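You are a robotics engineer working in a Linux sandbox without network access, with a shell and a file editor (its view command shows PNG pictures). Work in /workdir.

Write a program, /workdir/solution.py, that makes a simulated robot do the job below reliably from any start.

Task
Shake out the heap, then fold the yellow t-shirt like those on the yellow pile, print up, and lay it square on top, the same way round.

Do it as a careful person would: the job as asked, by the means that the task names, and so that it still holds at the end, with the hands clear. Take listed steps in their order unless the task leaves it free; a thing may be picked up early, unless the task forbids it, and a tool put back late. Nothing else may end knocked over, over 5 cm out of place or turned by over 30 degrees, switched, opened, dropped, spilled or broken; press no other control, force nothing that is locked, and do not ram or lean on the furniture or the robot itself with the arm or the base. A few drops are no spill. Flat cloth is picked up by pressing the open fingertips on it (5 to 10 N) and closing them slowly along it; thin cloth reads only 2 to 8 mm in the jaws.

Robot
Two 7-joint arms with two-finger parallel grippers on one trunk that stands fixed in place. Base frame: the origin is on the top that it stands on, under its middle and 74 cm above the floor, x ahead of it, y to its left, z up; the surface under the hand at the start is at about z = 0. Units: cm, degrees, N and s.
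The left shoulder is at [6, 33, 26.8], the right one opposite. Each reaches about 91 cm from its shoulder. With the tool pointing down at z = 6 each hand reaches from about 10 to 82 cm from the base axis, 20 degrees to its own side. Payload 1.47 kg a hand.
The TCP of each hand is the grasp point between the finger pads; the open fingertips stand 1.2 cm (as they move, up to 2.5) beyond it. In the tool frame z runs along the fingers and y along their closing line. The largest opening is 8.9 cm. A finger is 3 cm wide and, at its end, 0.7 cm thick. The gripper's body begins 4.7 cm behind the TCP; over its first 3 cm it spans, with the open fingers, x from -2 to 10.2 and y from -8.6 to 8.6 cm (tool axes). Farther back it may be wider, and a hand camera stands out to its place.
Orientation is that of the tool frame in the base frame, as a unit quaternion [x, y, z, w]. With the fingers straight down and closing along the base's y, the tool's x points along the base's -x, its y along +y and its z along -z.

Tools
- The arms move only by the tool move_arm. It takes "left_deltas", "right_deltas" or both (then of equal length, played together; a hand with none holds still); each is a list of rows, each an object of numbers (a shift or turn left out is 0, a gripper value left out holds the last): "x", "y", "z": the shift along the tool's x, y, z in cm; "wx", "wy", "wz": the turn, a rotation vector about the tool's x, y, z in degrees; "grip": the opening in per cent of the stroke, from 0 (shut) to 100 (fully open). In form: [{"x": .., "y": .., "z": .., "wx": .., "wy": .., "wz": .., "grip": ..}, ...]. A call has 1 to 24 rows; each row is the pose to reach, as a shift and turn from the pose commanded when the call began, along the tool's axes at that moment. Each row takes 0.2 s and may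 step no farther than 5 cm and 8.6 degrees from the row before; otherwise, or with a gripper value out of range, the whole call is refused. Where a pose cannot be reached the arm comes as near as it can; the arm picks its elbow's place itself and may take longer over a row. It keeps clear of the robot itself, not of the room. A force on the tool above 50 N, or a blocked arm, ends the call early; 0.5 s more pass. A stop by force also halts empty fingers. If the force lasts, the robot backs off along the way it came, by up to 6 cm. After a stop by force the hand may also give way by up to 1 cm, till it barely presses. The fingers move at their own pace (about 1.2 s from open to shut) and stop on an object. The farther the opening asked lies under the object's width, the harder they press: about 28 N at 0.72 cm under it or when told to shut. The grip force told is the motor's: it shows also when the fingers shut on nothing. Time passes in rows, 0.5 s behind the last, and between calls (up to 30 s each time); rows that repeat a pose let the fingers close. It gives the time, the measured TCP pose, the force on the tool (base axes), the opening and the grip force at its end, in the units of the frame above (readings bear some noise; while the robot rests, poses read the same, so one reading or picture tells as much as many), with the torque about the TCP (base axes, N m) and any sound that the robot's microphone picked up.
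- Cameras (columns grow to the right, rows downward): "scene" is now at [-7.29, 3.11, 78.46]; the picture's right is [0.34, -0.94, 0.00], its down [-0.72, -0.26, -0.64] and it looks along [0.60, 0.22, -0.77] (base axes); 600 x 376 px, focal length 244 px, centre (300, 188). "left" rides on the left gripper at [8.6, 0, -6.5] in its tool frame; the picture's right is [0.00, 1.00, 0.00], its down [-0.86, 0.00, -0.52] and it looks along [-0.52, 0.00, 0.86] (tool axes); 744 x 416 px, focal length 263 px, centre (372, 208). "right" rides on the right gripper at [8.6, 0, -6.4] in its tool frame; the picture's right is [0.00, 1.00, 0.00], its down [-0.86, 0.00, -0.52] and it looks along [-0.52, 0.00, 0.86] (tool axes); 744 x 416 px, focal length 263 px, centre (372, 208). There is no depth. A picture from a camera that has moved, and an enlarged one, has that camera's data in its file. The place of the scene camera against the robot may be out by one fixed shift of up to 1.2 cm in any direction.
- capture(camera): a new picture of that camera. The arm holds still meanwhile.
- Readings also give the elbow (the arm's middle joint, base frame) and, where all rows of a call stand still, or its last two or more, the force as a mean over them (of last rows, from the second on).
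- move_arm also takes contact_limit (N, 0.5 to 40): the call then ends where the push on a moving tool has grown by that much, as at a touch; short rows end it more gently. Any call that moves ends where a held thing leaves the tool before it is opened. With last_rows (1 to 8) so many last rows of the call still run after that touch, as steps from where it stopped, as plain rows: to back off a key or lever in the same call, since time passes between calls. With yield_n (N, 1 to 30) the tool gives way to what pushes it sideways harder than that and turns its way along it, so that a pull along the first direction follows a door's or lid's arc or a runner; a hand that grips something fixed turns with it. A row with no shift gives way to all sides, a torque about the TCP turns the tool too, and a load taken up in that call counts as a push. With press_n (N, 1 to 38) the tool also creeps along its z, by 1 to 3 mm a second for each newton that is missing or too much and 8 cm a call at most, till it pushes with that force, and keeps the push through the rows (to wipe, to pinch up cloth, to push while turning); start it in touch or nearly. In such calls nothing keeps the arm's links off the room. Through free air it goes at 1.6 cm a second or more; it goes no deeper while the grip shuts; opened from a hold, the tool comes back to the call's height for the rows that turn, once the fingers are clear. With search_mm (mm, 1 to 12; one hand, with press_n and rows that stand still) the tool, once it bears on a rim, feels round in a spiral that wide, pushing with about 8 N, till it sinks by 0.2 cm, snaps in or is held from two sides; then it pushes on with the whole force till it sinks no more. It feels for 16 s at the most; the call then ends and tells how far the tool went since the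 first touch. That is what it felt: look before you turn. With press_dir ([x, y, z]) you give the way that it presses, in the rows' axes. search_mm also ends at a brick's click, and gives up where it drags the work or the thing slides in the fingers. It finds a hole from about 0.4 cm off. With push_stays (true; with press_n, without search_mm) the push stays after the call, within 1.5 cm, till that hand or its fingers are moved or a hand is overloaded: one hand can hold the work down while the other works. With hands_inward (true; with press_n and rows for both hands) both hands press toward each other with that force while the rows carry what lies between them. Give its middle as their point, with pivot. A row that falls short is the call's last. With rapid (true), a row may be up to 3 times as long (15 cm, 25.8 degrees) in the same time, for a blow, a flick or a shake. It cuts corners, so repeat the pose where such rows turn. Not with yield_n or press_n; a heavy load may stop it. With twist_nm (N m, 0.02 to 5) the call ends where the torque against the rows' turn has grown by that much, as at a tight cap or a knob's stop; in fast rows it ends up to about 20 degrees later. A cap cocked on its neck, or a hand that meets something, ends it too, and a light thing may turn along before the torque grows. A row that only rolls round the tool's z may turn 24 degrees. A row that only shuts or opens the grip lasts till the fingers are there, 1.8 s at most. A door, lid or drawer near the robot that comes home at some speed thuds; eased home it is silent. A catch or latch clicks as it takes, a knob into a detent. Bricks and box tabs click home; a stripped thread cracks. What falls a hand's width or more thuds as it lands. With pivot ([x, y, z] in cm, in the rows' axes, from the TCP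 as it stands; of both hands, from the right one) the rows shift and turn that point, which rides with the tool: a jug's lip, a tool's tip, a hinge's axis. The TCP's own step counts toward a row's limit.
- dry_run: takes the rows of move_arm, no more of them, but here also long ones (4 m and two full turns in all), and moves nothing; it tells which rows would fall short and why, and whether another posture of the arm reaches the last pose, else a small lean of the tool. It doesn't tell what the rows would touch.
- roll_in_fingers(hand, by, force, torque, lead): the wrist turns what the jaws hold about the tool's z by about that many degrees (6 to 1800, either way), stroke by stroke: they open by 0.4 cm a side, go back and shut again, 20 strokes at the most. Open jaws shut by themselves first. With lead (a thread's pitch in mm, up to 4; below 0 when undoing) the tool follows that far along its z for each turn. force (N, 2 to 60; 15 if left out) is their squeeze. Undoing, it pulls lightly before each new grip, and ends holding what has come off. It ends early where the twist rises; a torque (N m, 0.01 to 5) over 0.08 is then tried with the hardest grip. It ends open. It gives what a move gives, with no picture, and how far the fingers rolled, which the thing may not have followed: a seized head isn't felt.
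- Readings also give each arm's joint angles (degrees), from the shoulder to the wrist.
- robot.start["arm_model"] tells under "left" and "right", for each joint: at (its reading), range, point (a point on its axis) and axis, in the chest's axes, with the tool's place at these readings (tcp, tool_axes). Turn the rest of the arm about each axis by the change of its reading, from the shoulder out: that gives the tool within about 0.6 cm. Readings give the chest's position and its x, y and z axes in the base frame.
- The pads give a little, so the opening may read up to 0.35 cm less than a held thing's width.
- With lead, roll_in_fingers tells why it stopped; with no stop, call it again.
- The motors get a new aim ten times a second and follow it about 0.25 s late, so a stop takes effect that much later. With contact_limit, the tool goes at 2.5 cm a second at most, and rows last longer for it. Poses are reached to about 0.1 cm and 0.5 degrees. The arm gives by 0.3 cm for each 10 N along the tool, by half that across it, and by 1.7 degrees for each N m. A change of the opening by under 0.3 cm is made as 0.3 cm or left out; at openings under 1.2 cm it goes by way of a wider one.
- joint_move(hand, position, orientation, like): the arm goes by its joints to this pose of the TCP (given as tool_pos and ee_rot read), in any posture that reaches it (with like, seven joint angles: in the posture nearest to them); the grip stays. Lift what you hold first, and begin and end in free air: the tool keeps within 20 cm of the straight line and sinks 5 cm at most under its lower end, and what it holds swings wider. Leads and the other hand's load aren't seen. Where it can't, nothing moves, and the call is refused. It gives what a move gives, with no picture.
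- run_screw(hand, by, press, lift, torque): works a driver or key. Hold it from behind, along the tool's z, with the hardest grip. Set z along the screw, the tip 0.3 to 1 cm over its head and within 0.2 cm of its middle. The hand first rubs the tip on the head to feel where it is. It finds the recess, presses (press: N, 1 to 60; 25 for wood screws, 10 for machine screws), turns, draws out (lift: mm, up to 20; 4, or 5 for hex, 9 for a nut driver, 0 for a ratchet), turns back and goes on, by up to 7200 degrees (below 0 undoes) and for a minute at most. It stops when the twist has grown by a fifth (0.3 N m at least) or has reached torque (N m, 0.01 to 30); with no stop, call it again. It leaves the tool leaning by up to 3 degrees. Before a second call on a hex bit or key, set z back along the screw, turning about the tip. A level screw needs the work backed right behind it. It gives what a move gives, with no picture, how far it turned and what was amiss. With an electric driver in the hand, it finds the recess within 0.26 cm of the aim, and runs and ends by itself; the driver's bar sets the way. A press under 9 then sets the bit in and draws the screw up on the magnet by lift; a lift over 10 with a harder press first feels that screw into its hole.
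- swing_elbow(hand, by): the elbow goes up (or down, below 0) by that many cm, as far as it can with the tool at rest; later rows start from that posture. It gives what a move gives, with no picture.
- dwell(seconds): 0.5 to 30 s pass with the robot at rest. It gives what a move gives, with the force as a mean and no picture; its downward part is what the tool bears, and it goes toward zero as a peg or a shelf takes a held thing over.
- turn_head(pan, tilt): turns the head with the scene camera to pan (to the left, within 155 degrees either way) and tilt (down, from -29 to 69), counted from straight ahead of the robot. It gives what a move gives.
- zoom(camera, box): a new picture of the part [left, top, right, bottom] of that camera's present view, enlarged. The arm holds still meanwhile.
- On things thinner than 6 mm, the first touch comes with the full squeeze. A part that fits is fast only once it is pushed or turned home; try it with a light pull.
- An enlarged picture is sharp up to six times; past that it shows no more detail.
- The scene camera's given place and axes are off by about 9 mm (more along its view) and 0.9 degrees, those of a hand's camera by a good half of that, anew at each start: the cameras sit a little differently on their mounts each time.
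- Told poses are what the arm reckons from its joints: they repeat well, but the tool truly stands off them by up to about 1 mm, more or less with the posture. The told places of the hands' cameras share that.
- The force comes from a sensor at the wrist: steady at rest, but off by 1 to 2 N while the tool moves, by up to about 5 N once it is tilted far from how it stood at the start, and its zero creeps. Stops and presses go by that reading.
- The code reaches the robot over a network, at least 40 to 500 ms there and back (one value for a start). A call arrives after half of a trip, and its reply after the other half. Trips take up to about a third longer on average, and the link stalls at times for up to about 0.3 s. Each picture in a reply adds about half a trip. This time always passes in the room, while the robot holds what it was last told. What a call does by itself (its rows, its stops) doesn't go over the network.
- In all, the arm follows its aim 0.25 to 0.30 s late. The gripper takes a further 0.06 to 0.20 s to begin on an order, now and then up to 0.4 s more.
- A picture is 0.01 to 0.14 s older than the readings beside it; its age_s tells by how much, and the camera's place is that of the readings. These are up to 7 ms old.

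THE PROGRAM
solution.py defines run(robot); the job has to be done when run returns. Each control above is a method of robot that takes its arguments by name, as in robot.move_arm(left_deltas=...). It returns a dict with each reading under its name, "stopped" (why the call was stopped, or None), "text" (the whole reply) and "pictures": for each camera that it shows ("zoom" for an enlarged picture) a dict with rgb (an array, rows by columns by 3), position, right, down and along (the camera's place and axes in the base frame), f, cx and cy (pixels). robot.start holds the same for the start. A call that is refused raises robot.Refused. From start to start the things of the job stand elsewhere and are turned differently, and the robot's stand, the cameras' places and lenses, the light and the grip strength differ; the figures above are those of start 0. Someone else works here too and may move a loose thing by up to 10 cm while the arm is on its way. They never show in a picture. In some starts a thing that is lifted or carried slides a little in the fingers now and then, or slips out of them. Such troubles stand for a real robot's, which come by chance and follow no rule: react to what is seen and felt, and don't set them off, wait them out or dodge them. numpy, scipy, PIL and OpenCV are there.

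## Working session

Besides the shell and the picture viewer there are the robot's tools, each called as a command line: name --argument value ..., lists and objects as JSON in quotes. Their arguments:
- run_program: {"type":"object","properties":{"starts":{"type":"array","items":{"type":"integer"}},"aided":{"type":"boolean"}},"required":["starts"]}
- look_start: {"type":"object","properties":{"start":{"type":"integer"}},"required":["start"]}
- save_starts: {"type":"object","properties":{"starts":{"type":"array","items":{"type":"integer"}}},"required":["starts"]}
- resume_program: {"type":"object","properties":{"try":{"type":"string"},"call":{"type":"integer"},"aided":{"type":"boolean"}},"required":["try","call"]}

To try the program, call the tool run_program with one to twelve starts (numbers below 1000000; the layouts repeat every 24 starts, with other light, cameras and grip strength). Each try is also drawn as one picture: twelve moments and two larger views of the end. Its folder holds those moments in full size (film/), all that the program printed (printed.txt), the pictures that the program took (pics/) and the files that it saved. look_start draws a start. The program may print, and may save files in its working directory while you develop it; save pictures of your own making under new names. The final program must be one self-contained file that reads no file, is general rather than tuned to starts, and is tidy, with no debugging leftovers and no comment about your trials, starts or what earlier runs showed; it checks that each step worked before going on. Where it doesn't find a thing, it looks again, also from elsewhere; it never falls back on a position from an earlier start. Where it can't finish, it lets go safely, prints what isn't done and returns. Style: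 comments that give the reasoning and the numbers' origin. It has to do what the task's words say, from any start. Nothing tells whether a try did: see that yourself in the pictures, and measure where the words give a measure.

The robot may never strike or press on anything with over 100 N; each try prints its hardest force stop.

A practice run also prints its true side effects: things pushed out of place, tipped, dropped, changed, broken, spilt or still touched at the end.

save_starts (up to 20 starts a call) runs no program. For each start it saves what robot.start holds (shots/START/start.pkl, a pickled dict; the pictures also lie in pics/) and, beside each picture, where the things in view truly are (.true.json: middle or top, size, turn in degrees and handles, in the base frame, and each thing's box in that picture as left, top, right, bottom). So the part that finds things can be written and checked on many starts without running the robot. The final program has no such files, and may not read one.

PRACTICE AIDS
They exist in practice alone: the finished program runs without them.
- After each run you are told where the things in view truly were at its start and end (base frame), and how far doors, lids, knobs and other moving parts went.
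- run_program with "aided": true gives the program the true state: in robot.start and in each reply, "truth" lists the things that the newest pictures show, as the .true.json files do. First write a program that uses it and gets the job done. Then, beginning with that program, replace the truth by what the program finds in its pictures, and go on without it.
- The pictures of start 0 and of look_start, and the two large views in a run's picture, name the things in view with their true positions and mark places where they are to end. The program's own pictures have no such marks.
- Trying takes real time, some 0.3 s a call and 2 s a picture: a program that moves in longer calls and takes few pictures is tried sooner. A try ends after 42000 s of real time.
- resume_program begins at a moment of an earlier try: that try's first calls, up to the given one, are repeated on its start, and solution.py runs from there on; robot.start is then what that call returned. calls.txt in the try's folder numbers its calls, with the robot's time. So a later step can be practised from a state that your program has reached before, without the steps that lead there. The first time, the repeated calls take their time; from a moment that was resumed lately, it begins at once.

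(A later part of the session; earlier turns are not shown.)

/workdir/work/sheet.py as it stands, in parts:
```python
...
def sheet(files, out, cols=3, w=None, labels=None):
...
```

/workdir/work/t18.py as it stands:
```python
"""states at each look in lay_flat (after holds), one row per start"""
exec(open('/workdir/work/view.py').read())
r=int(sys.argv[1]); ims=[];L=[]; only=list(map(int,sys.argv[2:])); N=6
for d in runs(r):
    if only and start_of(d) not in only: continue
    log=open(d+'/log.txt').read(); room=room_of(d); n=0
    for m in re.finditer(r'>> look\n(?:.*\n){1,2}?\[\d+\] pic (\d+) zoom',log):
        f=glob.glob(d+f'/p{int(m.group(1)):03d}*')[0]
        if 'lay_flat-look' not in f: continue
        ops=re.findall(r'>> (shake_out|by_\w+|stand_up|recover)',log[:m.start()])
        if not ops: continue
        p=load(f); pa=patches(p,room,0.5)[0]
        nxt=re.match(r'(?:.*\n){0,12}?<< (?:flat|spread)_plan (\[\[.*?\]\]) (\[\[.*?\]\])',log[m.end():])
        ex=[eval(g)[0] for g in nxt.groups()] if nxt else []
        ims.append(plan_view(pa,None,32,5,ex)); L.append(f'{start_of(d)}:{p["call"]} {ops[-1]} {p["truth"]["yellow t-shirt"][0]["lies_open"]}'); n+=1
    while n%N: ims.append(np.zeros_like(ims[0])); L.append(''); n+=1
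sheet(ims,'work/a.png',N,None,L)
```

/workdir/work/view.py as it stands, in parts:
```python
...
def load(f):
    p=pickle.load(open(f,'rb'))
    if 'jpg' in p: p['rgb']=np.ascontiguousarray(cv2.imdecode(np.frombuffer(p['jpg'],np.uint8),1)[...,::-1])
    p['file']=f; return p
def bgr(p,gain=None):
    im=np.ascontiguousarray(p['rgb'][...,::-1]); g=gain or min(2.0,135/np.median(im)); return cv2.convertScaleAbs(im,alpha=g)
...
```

View /workdir/work/a.png

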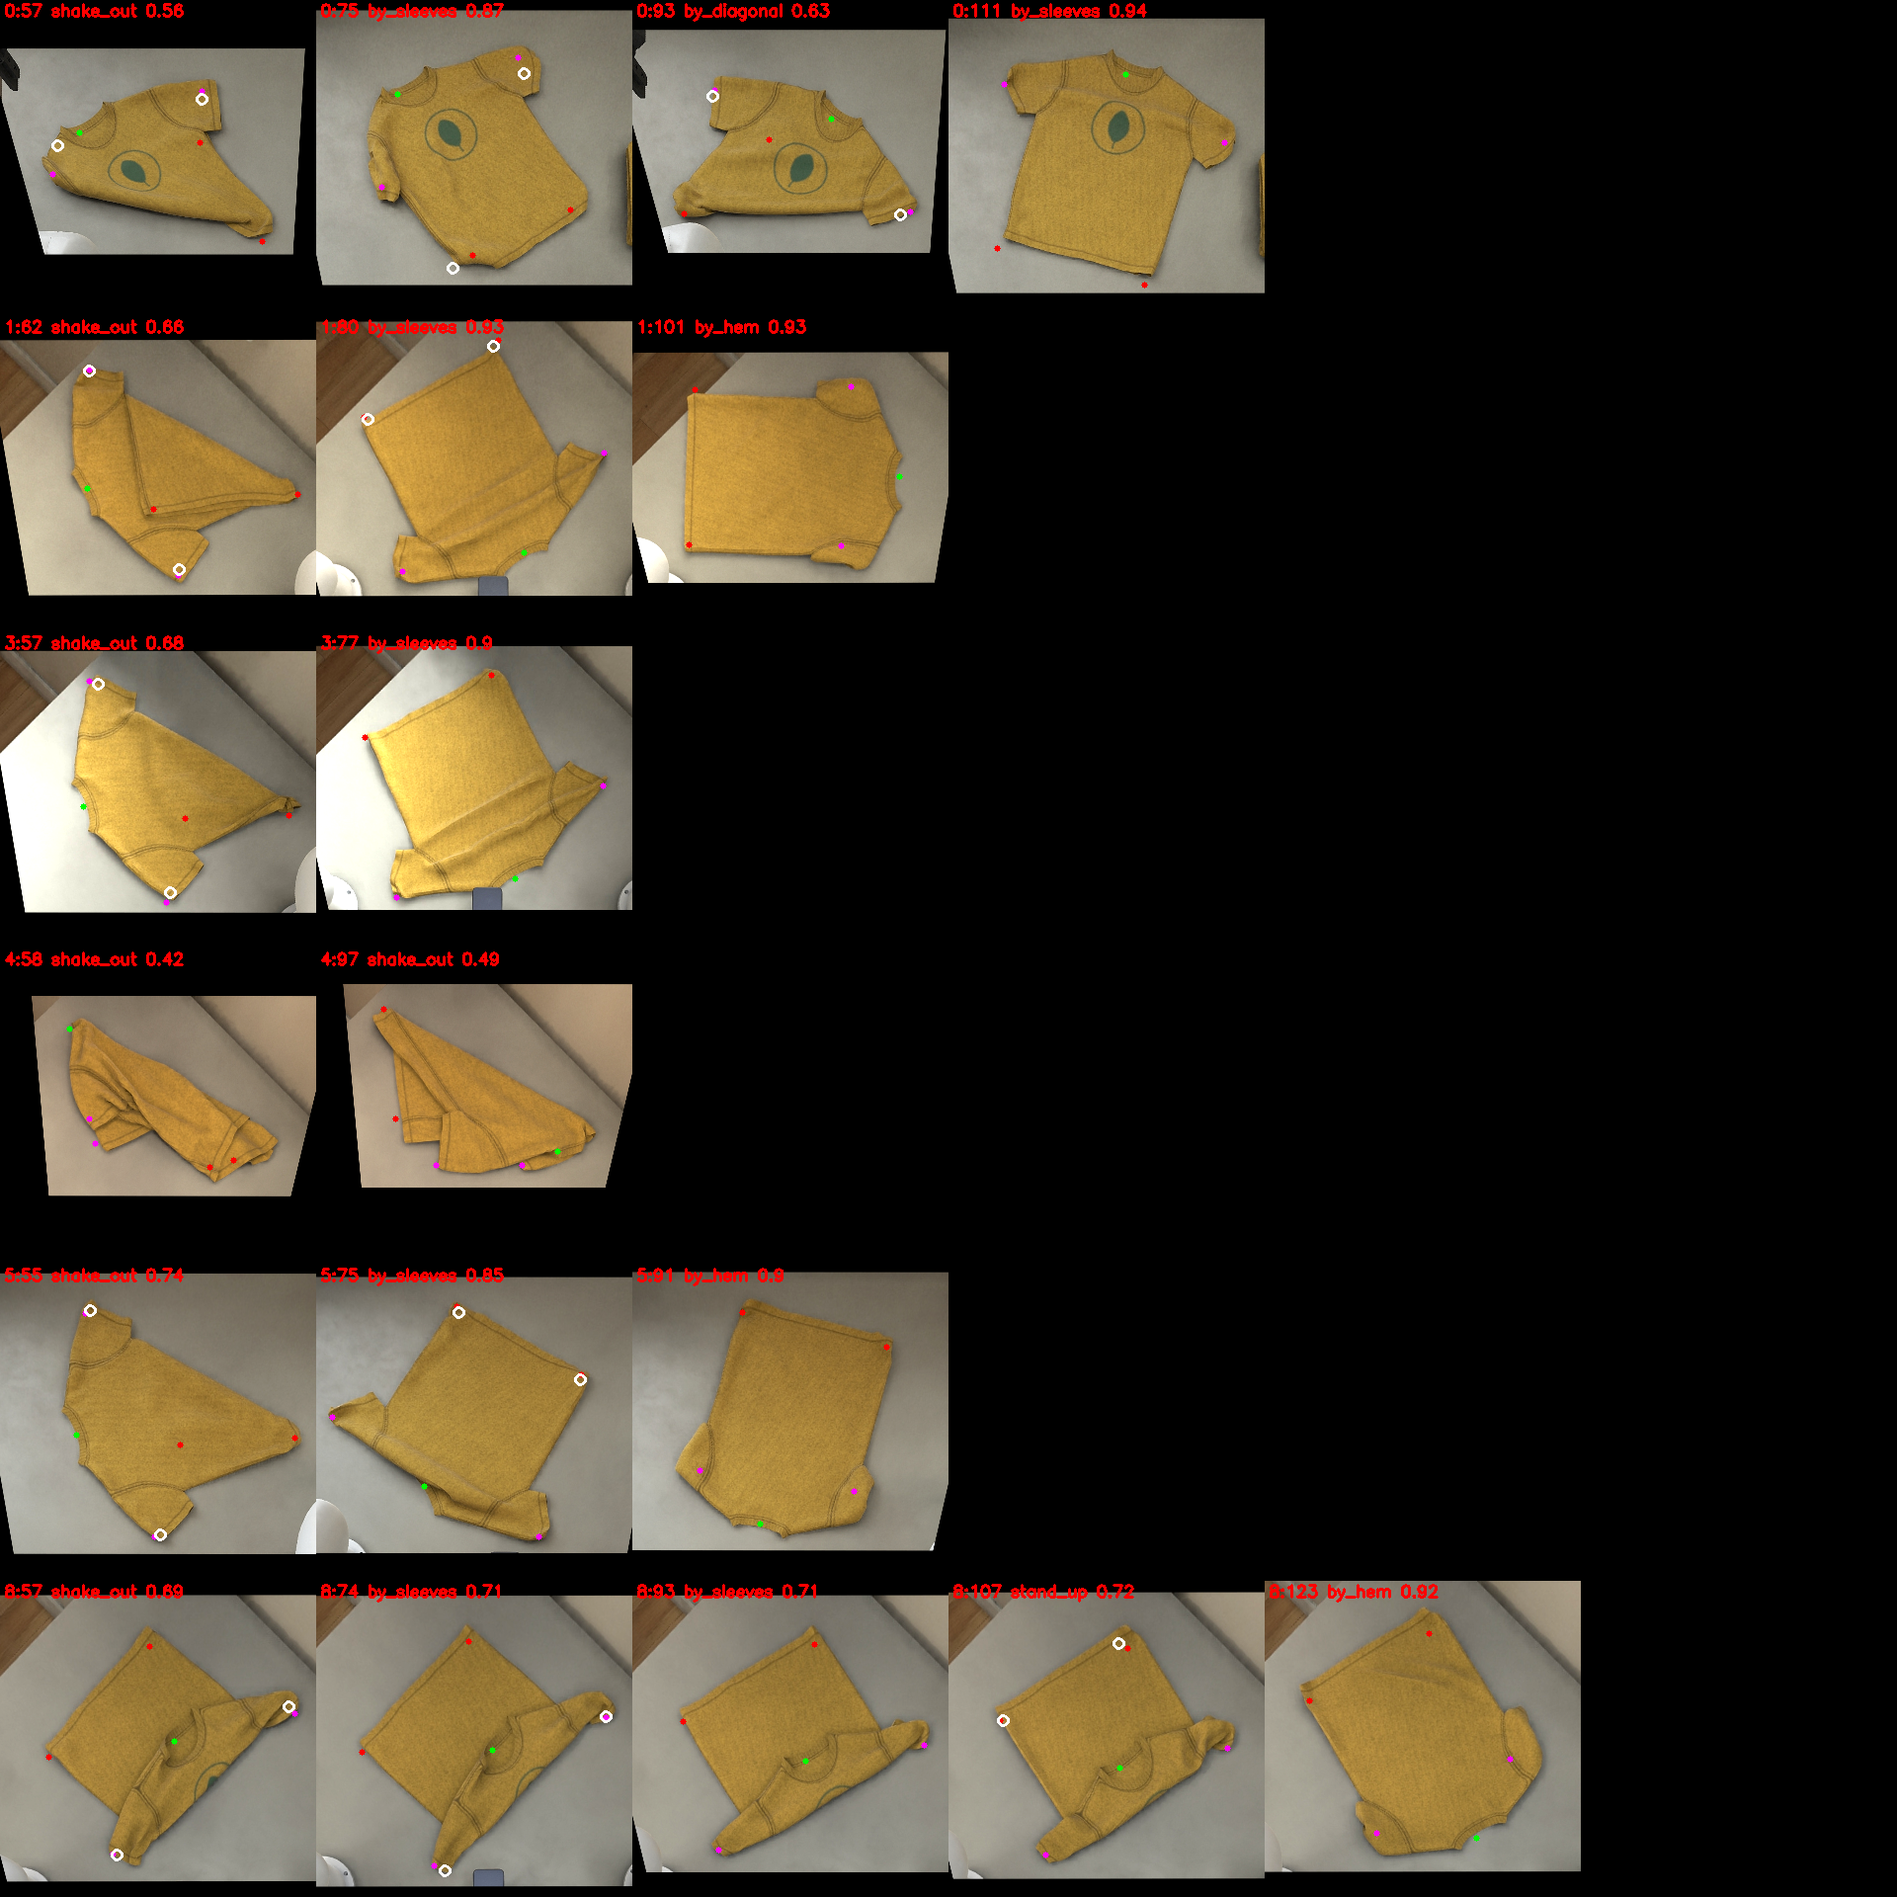

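```bash
cd /workdir; python3 work/t18.py 14 12 13 15 17 18 22; for s in 3 12 13 15 17 18 22; do echo == $s $(grep "^layout" runs/014_start$s/log.txt | cut -c1-90); grep "BODY\|RECOVER\|^>> by_\|^>> stand\|^>> shake_out\|TROUBLE" runs/014_start$s/log.txt | cut -c1-110 | tr '\n' '|' | sed 's/  */ /g' | cut -c1-900; echo; done
```

```text
== 3 layout 3 {'route': 'hem', 'flip': True, 'hem_opening': 30, 'tuck_opening': 30, 'stretch':
>> shake_out|>> by_sleeves|

== 12 layout 12 {'route': 'stand', 'stand': 40.0, 'stretch': 0.0, 'direct': True, 'carry_fold_en
>> shake_out|>> by_sleeves|<< TROUBLE spread joint_move was refused: it found no way there; nothing moved|<< TROUBLE by_sleeves joint_move was refused: it found no way there; nothing moved| RECOVER joint_move was refused: it found no way there; nothing moved|<< TROUBLE recover there is no room for the arms there|<< TROUBLE lay_flat there is no room for the arms there|

== 13 layout 13 {'route': 'hem', 'flip': True, 'hem_shakes': 1, 'hem_opening': 30, 'tuck_opening
>> shake_out|>> by_diagonal|>> by_sleeves| BODY [35.3, -10.3] 101.4 strays [11.9, 10.3] print 0 ready False|>> by_hem| BODY [14.9, -5.6] 17.8 strays [10.6, 11.9] print 0 ready False|>> by_hem|<< TROUBLE spread a move was stopped: stopped in row 3 (left hand): the held thing left the tool; the commande|<< TROUBLE by_hem a move was stopped: stopped in row 3 (left hand): the held thing left the tool; the commande| RECOVER a move was stopped: stopped in row 3 (left hand): the held thing left the tool; the commanded pose |

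== 15 layout 15 {'route': 'hem', 'flip': True, 'hem_shakes': 1, 'pull': 2.5, 'stretch': 2.0, 'ca
>> shake_out|>> shake_out|>> by_sleeves| BODY [20.0, 8.6] -31.9 strays [5.3, 4.1] print 0 ready False|>> by_hem| BODY [27.4, -12.7] 73.1 strays [4.3, 5.6] print 126 ready False|

== 17 layout 17 {'under': False, 'route': 'stand', 'stand': 38.0, 'hem_opening': 30, 'opening':
>> shake_out|>> by_sleeves|>> by_sleeves|>> by_diagonal|>> by_sleeves| BODY [26.8, 16.0] -60.5 strays [11.3, 9.2] print 0 ready False|>> stand_up| BODY [20.6, -5.2] 32.3 strays [11.7, 9.3] print 0 ready False|>> by_hem| BODY [15.2, -3.2] 31.7 strays [1.4, 4.0] print 125 ready True|<< TROUBLE take joint_move was refused: it found no way there; nothing moved|<< TROUBLE fold_once joint_move was refused: it found no way there; nothing moved|

== 18 layout 18 {'route': 'stand', 'stand': 34.0, 'lifts': (13.0, 15.5), 'carry_fold_end': True,
>> shake_out|>> by_sleeves|>> by_sleeves|>> by_diagonal|

== 22 layout 22 {'under': False, 'route': 'stand', 'stand': 34.0, 'roll': 35.0, 'half_from_neck'
>> shake_out|>> shake_out|>> by_diagonal|
```

View /workdir/work/a.png

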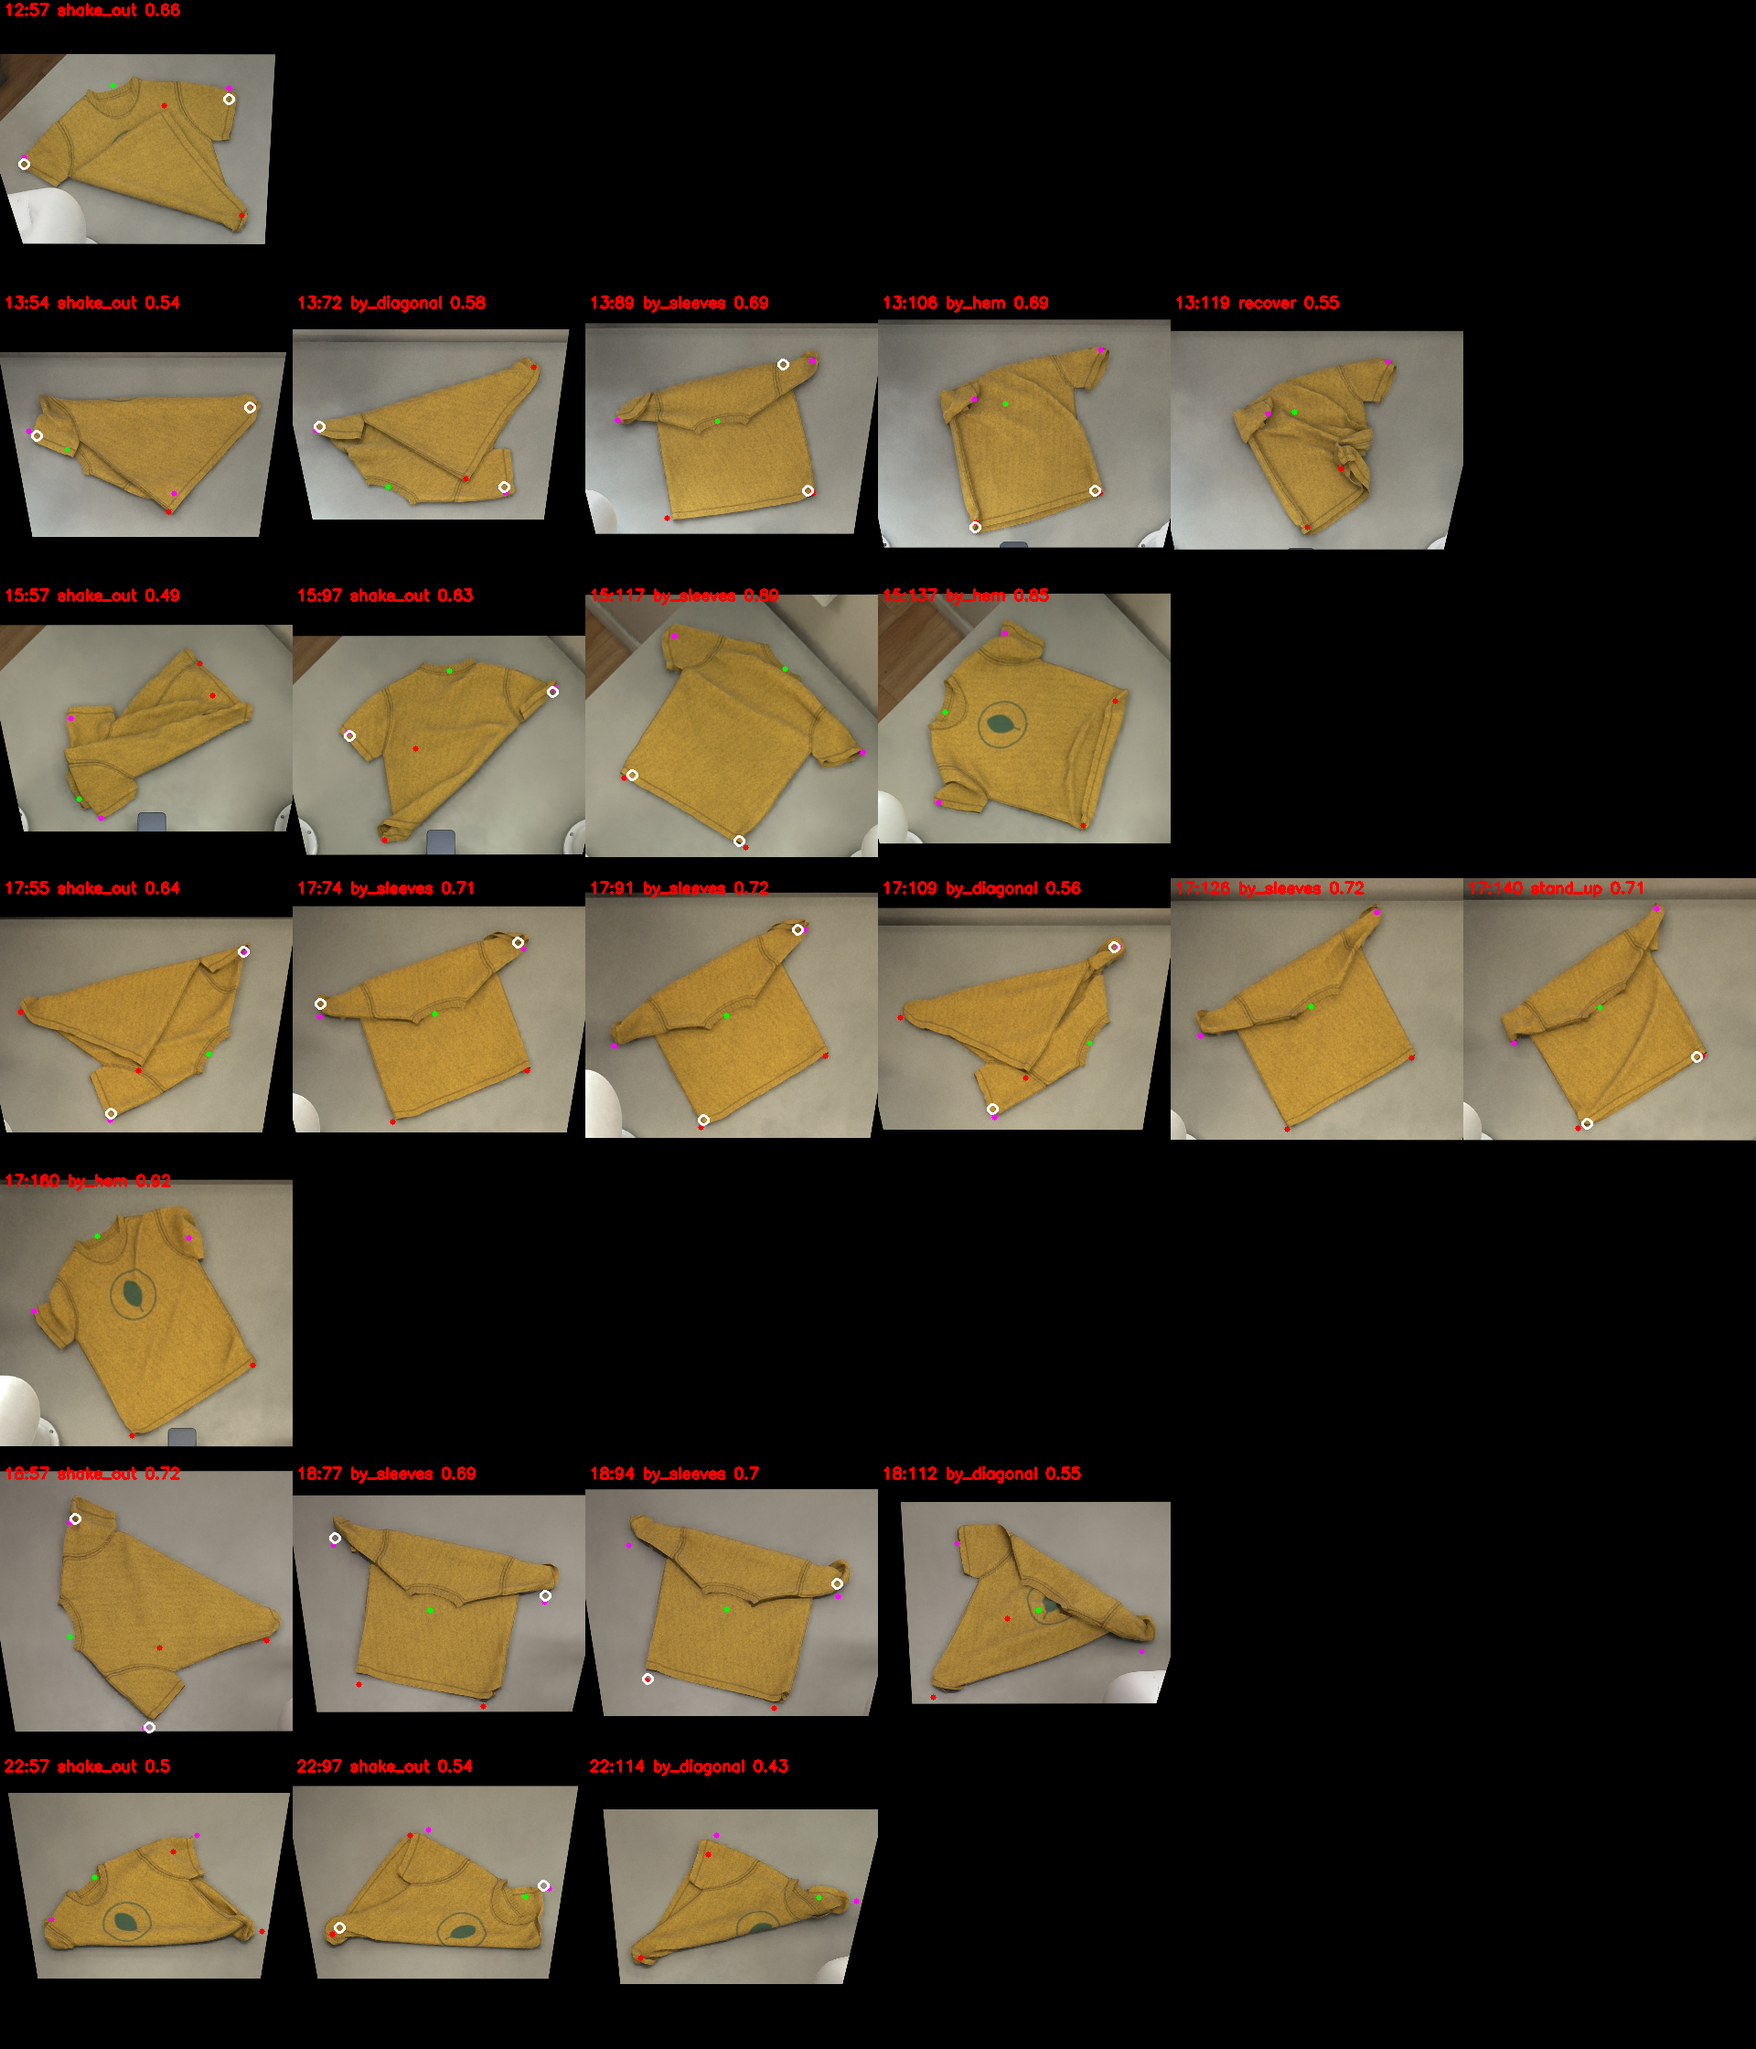

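```bash
cd /workdir; cat > work/t19.py <<'E'
"""pictures of one start from the first fold on; args: run start [regex]"""
exec(open('/workdir/work/view.py').read())
r=int(sys.argv[1]); ims=[];L=[]; pat=sys.argv[2]
for s in sys.argv[3:]:
    d=f'/workdir/runs/{r:03d}_start{s}'
    for f in sorted(glob.glob(d+'/p*.pkl')):
        if re.search(pat,os.path.basename(f)):
            p=load(f); ims.append(cv2.resize(bgr(p),(int(os.environ.get('W',480)),int(int(os.environ.get('W',480))*0.625)),interpolation=cv2.INTER_AREA)); L.append(f'{s}:{p["call"]} '+os.path.basename(f)[5:-4])
print(len(ims)); sheet(ims,'work/a.png',int(os.environ.get('N',4)),None,L)
E
python3 work/t19.py 14 '(fold|stack|lifted|over|laid|end|final).*_zoom|(folded|end2?)-look_right' 0; grep "SIDES\|PACKET" runs/014_start{0,1,5,8,17}/log.txt | cut -c1-190
```

```text
15
runs/014_start0/log.txt:   SIDES [22.6, 7.5] -17.0 [-15.2, -15.5, -15.3, -22.5, -14.1] [9.5, 8.8, 8.2, 8.8, 9.2]
runs/014_start0/log.txt:   SIDES [22.3, 6.5] -14.4 [-9.3, -9.0, -8.7, -8.5, -8.9] [8.7, 8.7, 8.7, 8.7, 8.7]
runs/014_start0/log.txt:PACKET [51.9, -0.7] -10.3 20.3 22.8 0.9 {'name': 'yellow t-shirt', 'centre': [51.5, -1.0, 1.5], 'corners': [[45.3, 9.9, 1.8], [40.3, -6.5, 1.6], [59.8, -13.0, 1.6], [
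runs/014_start1/log.txt:   SIDES [30.4, 27.8] 268.7 [-15.5, -15.4, -15.4, -20.4, -16.7] [8.4, 8.2, 8.3, 8.8, 9.1]
runs/014_start1/log.txt:   SIDES [31.0, 28.0] 269.8 [-9.0, -8.8, -8.8, -9.1, -9.4] [8.9, 8.6, 8.4, 8.8, 9.5]
runs/014_start1/log.txt:PACKET [31.3, -1.8] 265.3 20.7 22.8 0.9 {'name': 'yellow t-shirt', 'centre': [30.7, -1.2, 1.2], 'corners': [[40.2, 7.9, 0.9], [22.4, 8.9, 2.1], [20.5, -11.2, 2.1], [3
runs/014_start5/log.txt:   SIDES [62.7, -10.0] 164.0 [-15.8, -16.6, -16.5, -19.4, -17.3] [8.3, 8.7, 8.8, 9.1, 8.6]
runs/014_start5/log.txt:   SIDES [62.8, -9.9] 164.3 [-8.4, -8.6, -8.8, -9.0, -9.2] [8.3, 8.6, 8.5, 9.3, 9.4]
runs/014_start5/log.txt:PACKET [32.1, -1.6] 167.0 21.2 22.6 0.9 {'name': 'yellow t-shirt', 'centre': [33.1, -1.7, 1.3], 'corners': [[25.6, 10.7, 1.0], [20.4, -8.5, 1.6], [40.1, -12.9, 1.3], 
runs/014_start8/log.txt:   SIDES [54.6, 16.2] 211.6 [-17.8, -18.0, -18.3, -21.5, -20.1] [8.4, 8.8, 8.5, 8.9, 9.3]
runs/014_start8/log.txt:   SIDES [54.2, 16.3] 211.6 [-8.4, -8.7, -8.8, -9.0, -8.9] [8.6, 8.8, 8.7, 8.9, 9.4]
runs/014_start8/log.txt:PACKET [43.9, 10.4] 388.3 17.2 20.3 0.9 {'name': 'yellow t-shirt', 'centre': [44.6, 10.6, 1.5], 'corners': [[49.3, 22.4, 0.4], [32.8, 14.0, 1.3], [40.7, -1.2, 1.6], [
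runs/014_start17/log.txt:   SIDES [14.7, -3.4] 31.0 [-15.9, -15.7, -15.6, -20.7, -14.5] [8.2, 8.7, 9.1, 9.0, 8.9]
runs/014_start17/log.txt:   SIDES [14.2, -2.3] 27.6 [-8.8, -9.0, -9.1, -9.1, -9.2] [9.4, 9.4, 9.5, 9.5, 9.0]
```

View /workdir/work/a.png

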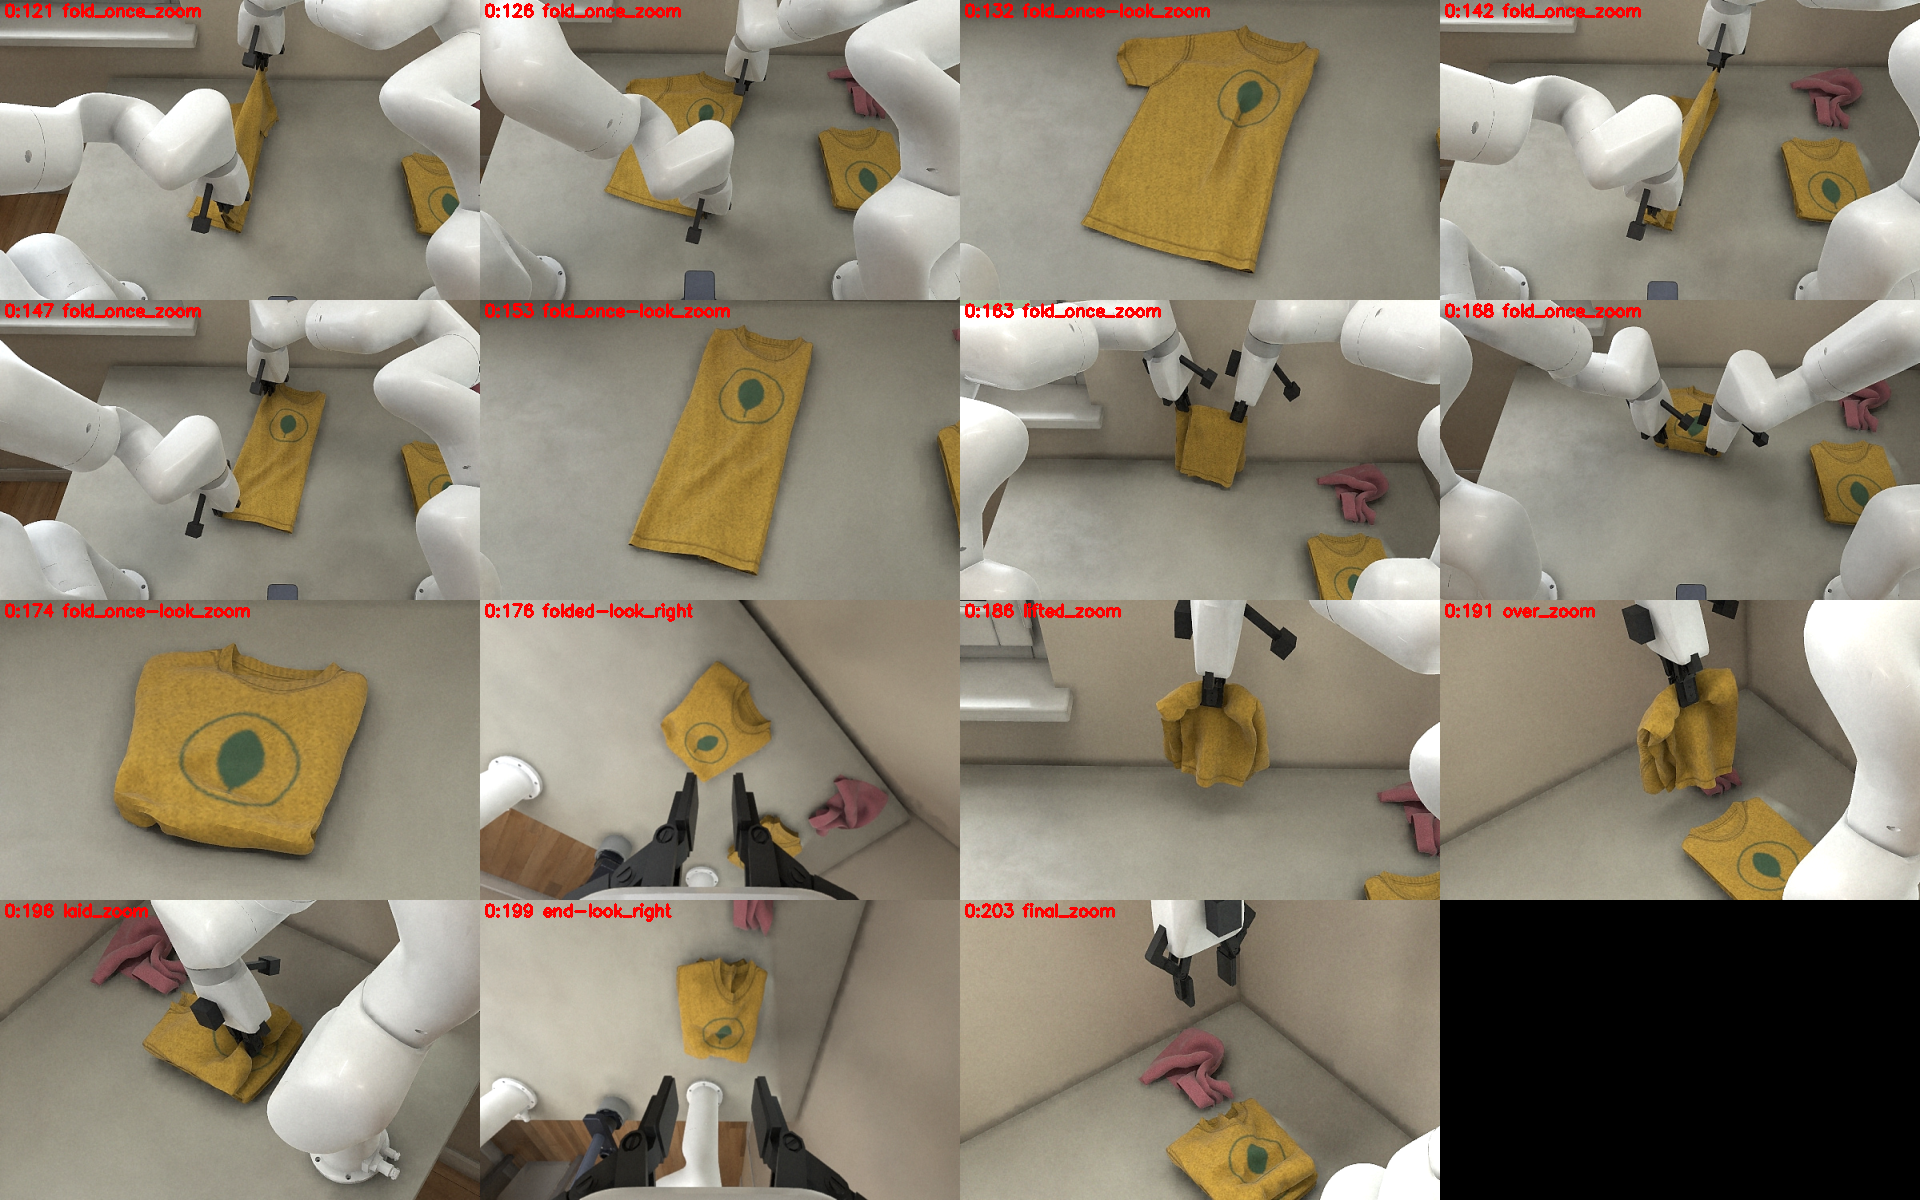

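```bash
cd /workdir; wc -l src/*.py
```

```text
  277 src/a_geo.py
   65 src/b_see.py
  248 src/b_see2.py
  282 src/c_arm.py
  638 src/d_job.py
   73 src/y_log.py
   93 src/z10.py
   64 src/z11.py
   79 src/z14.py
 1819 total
```

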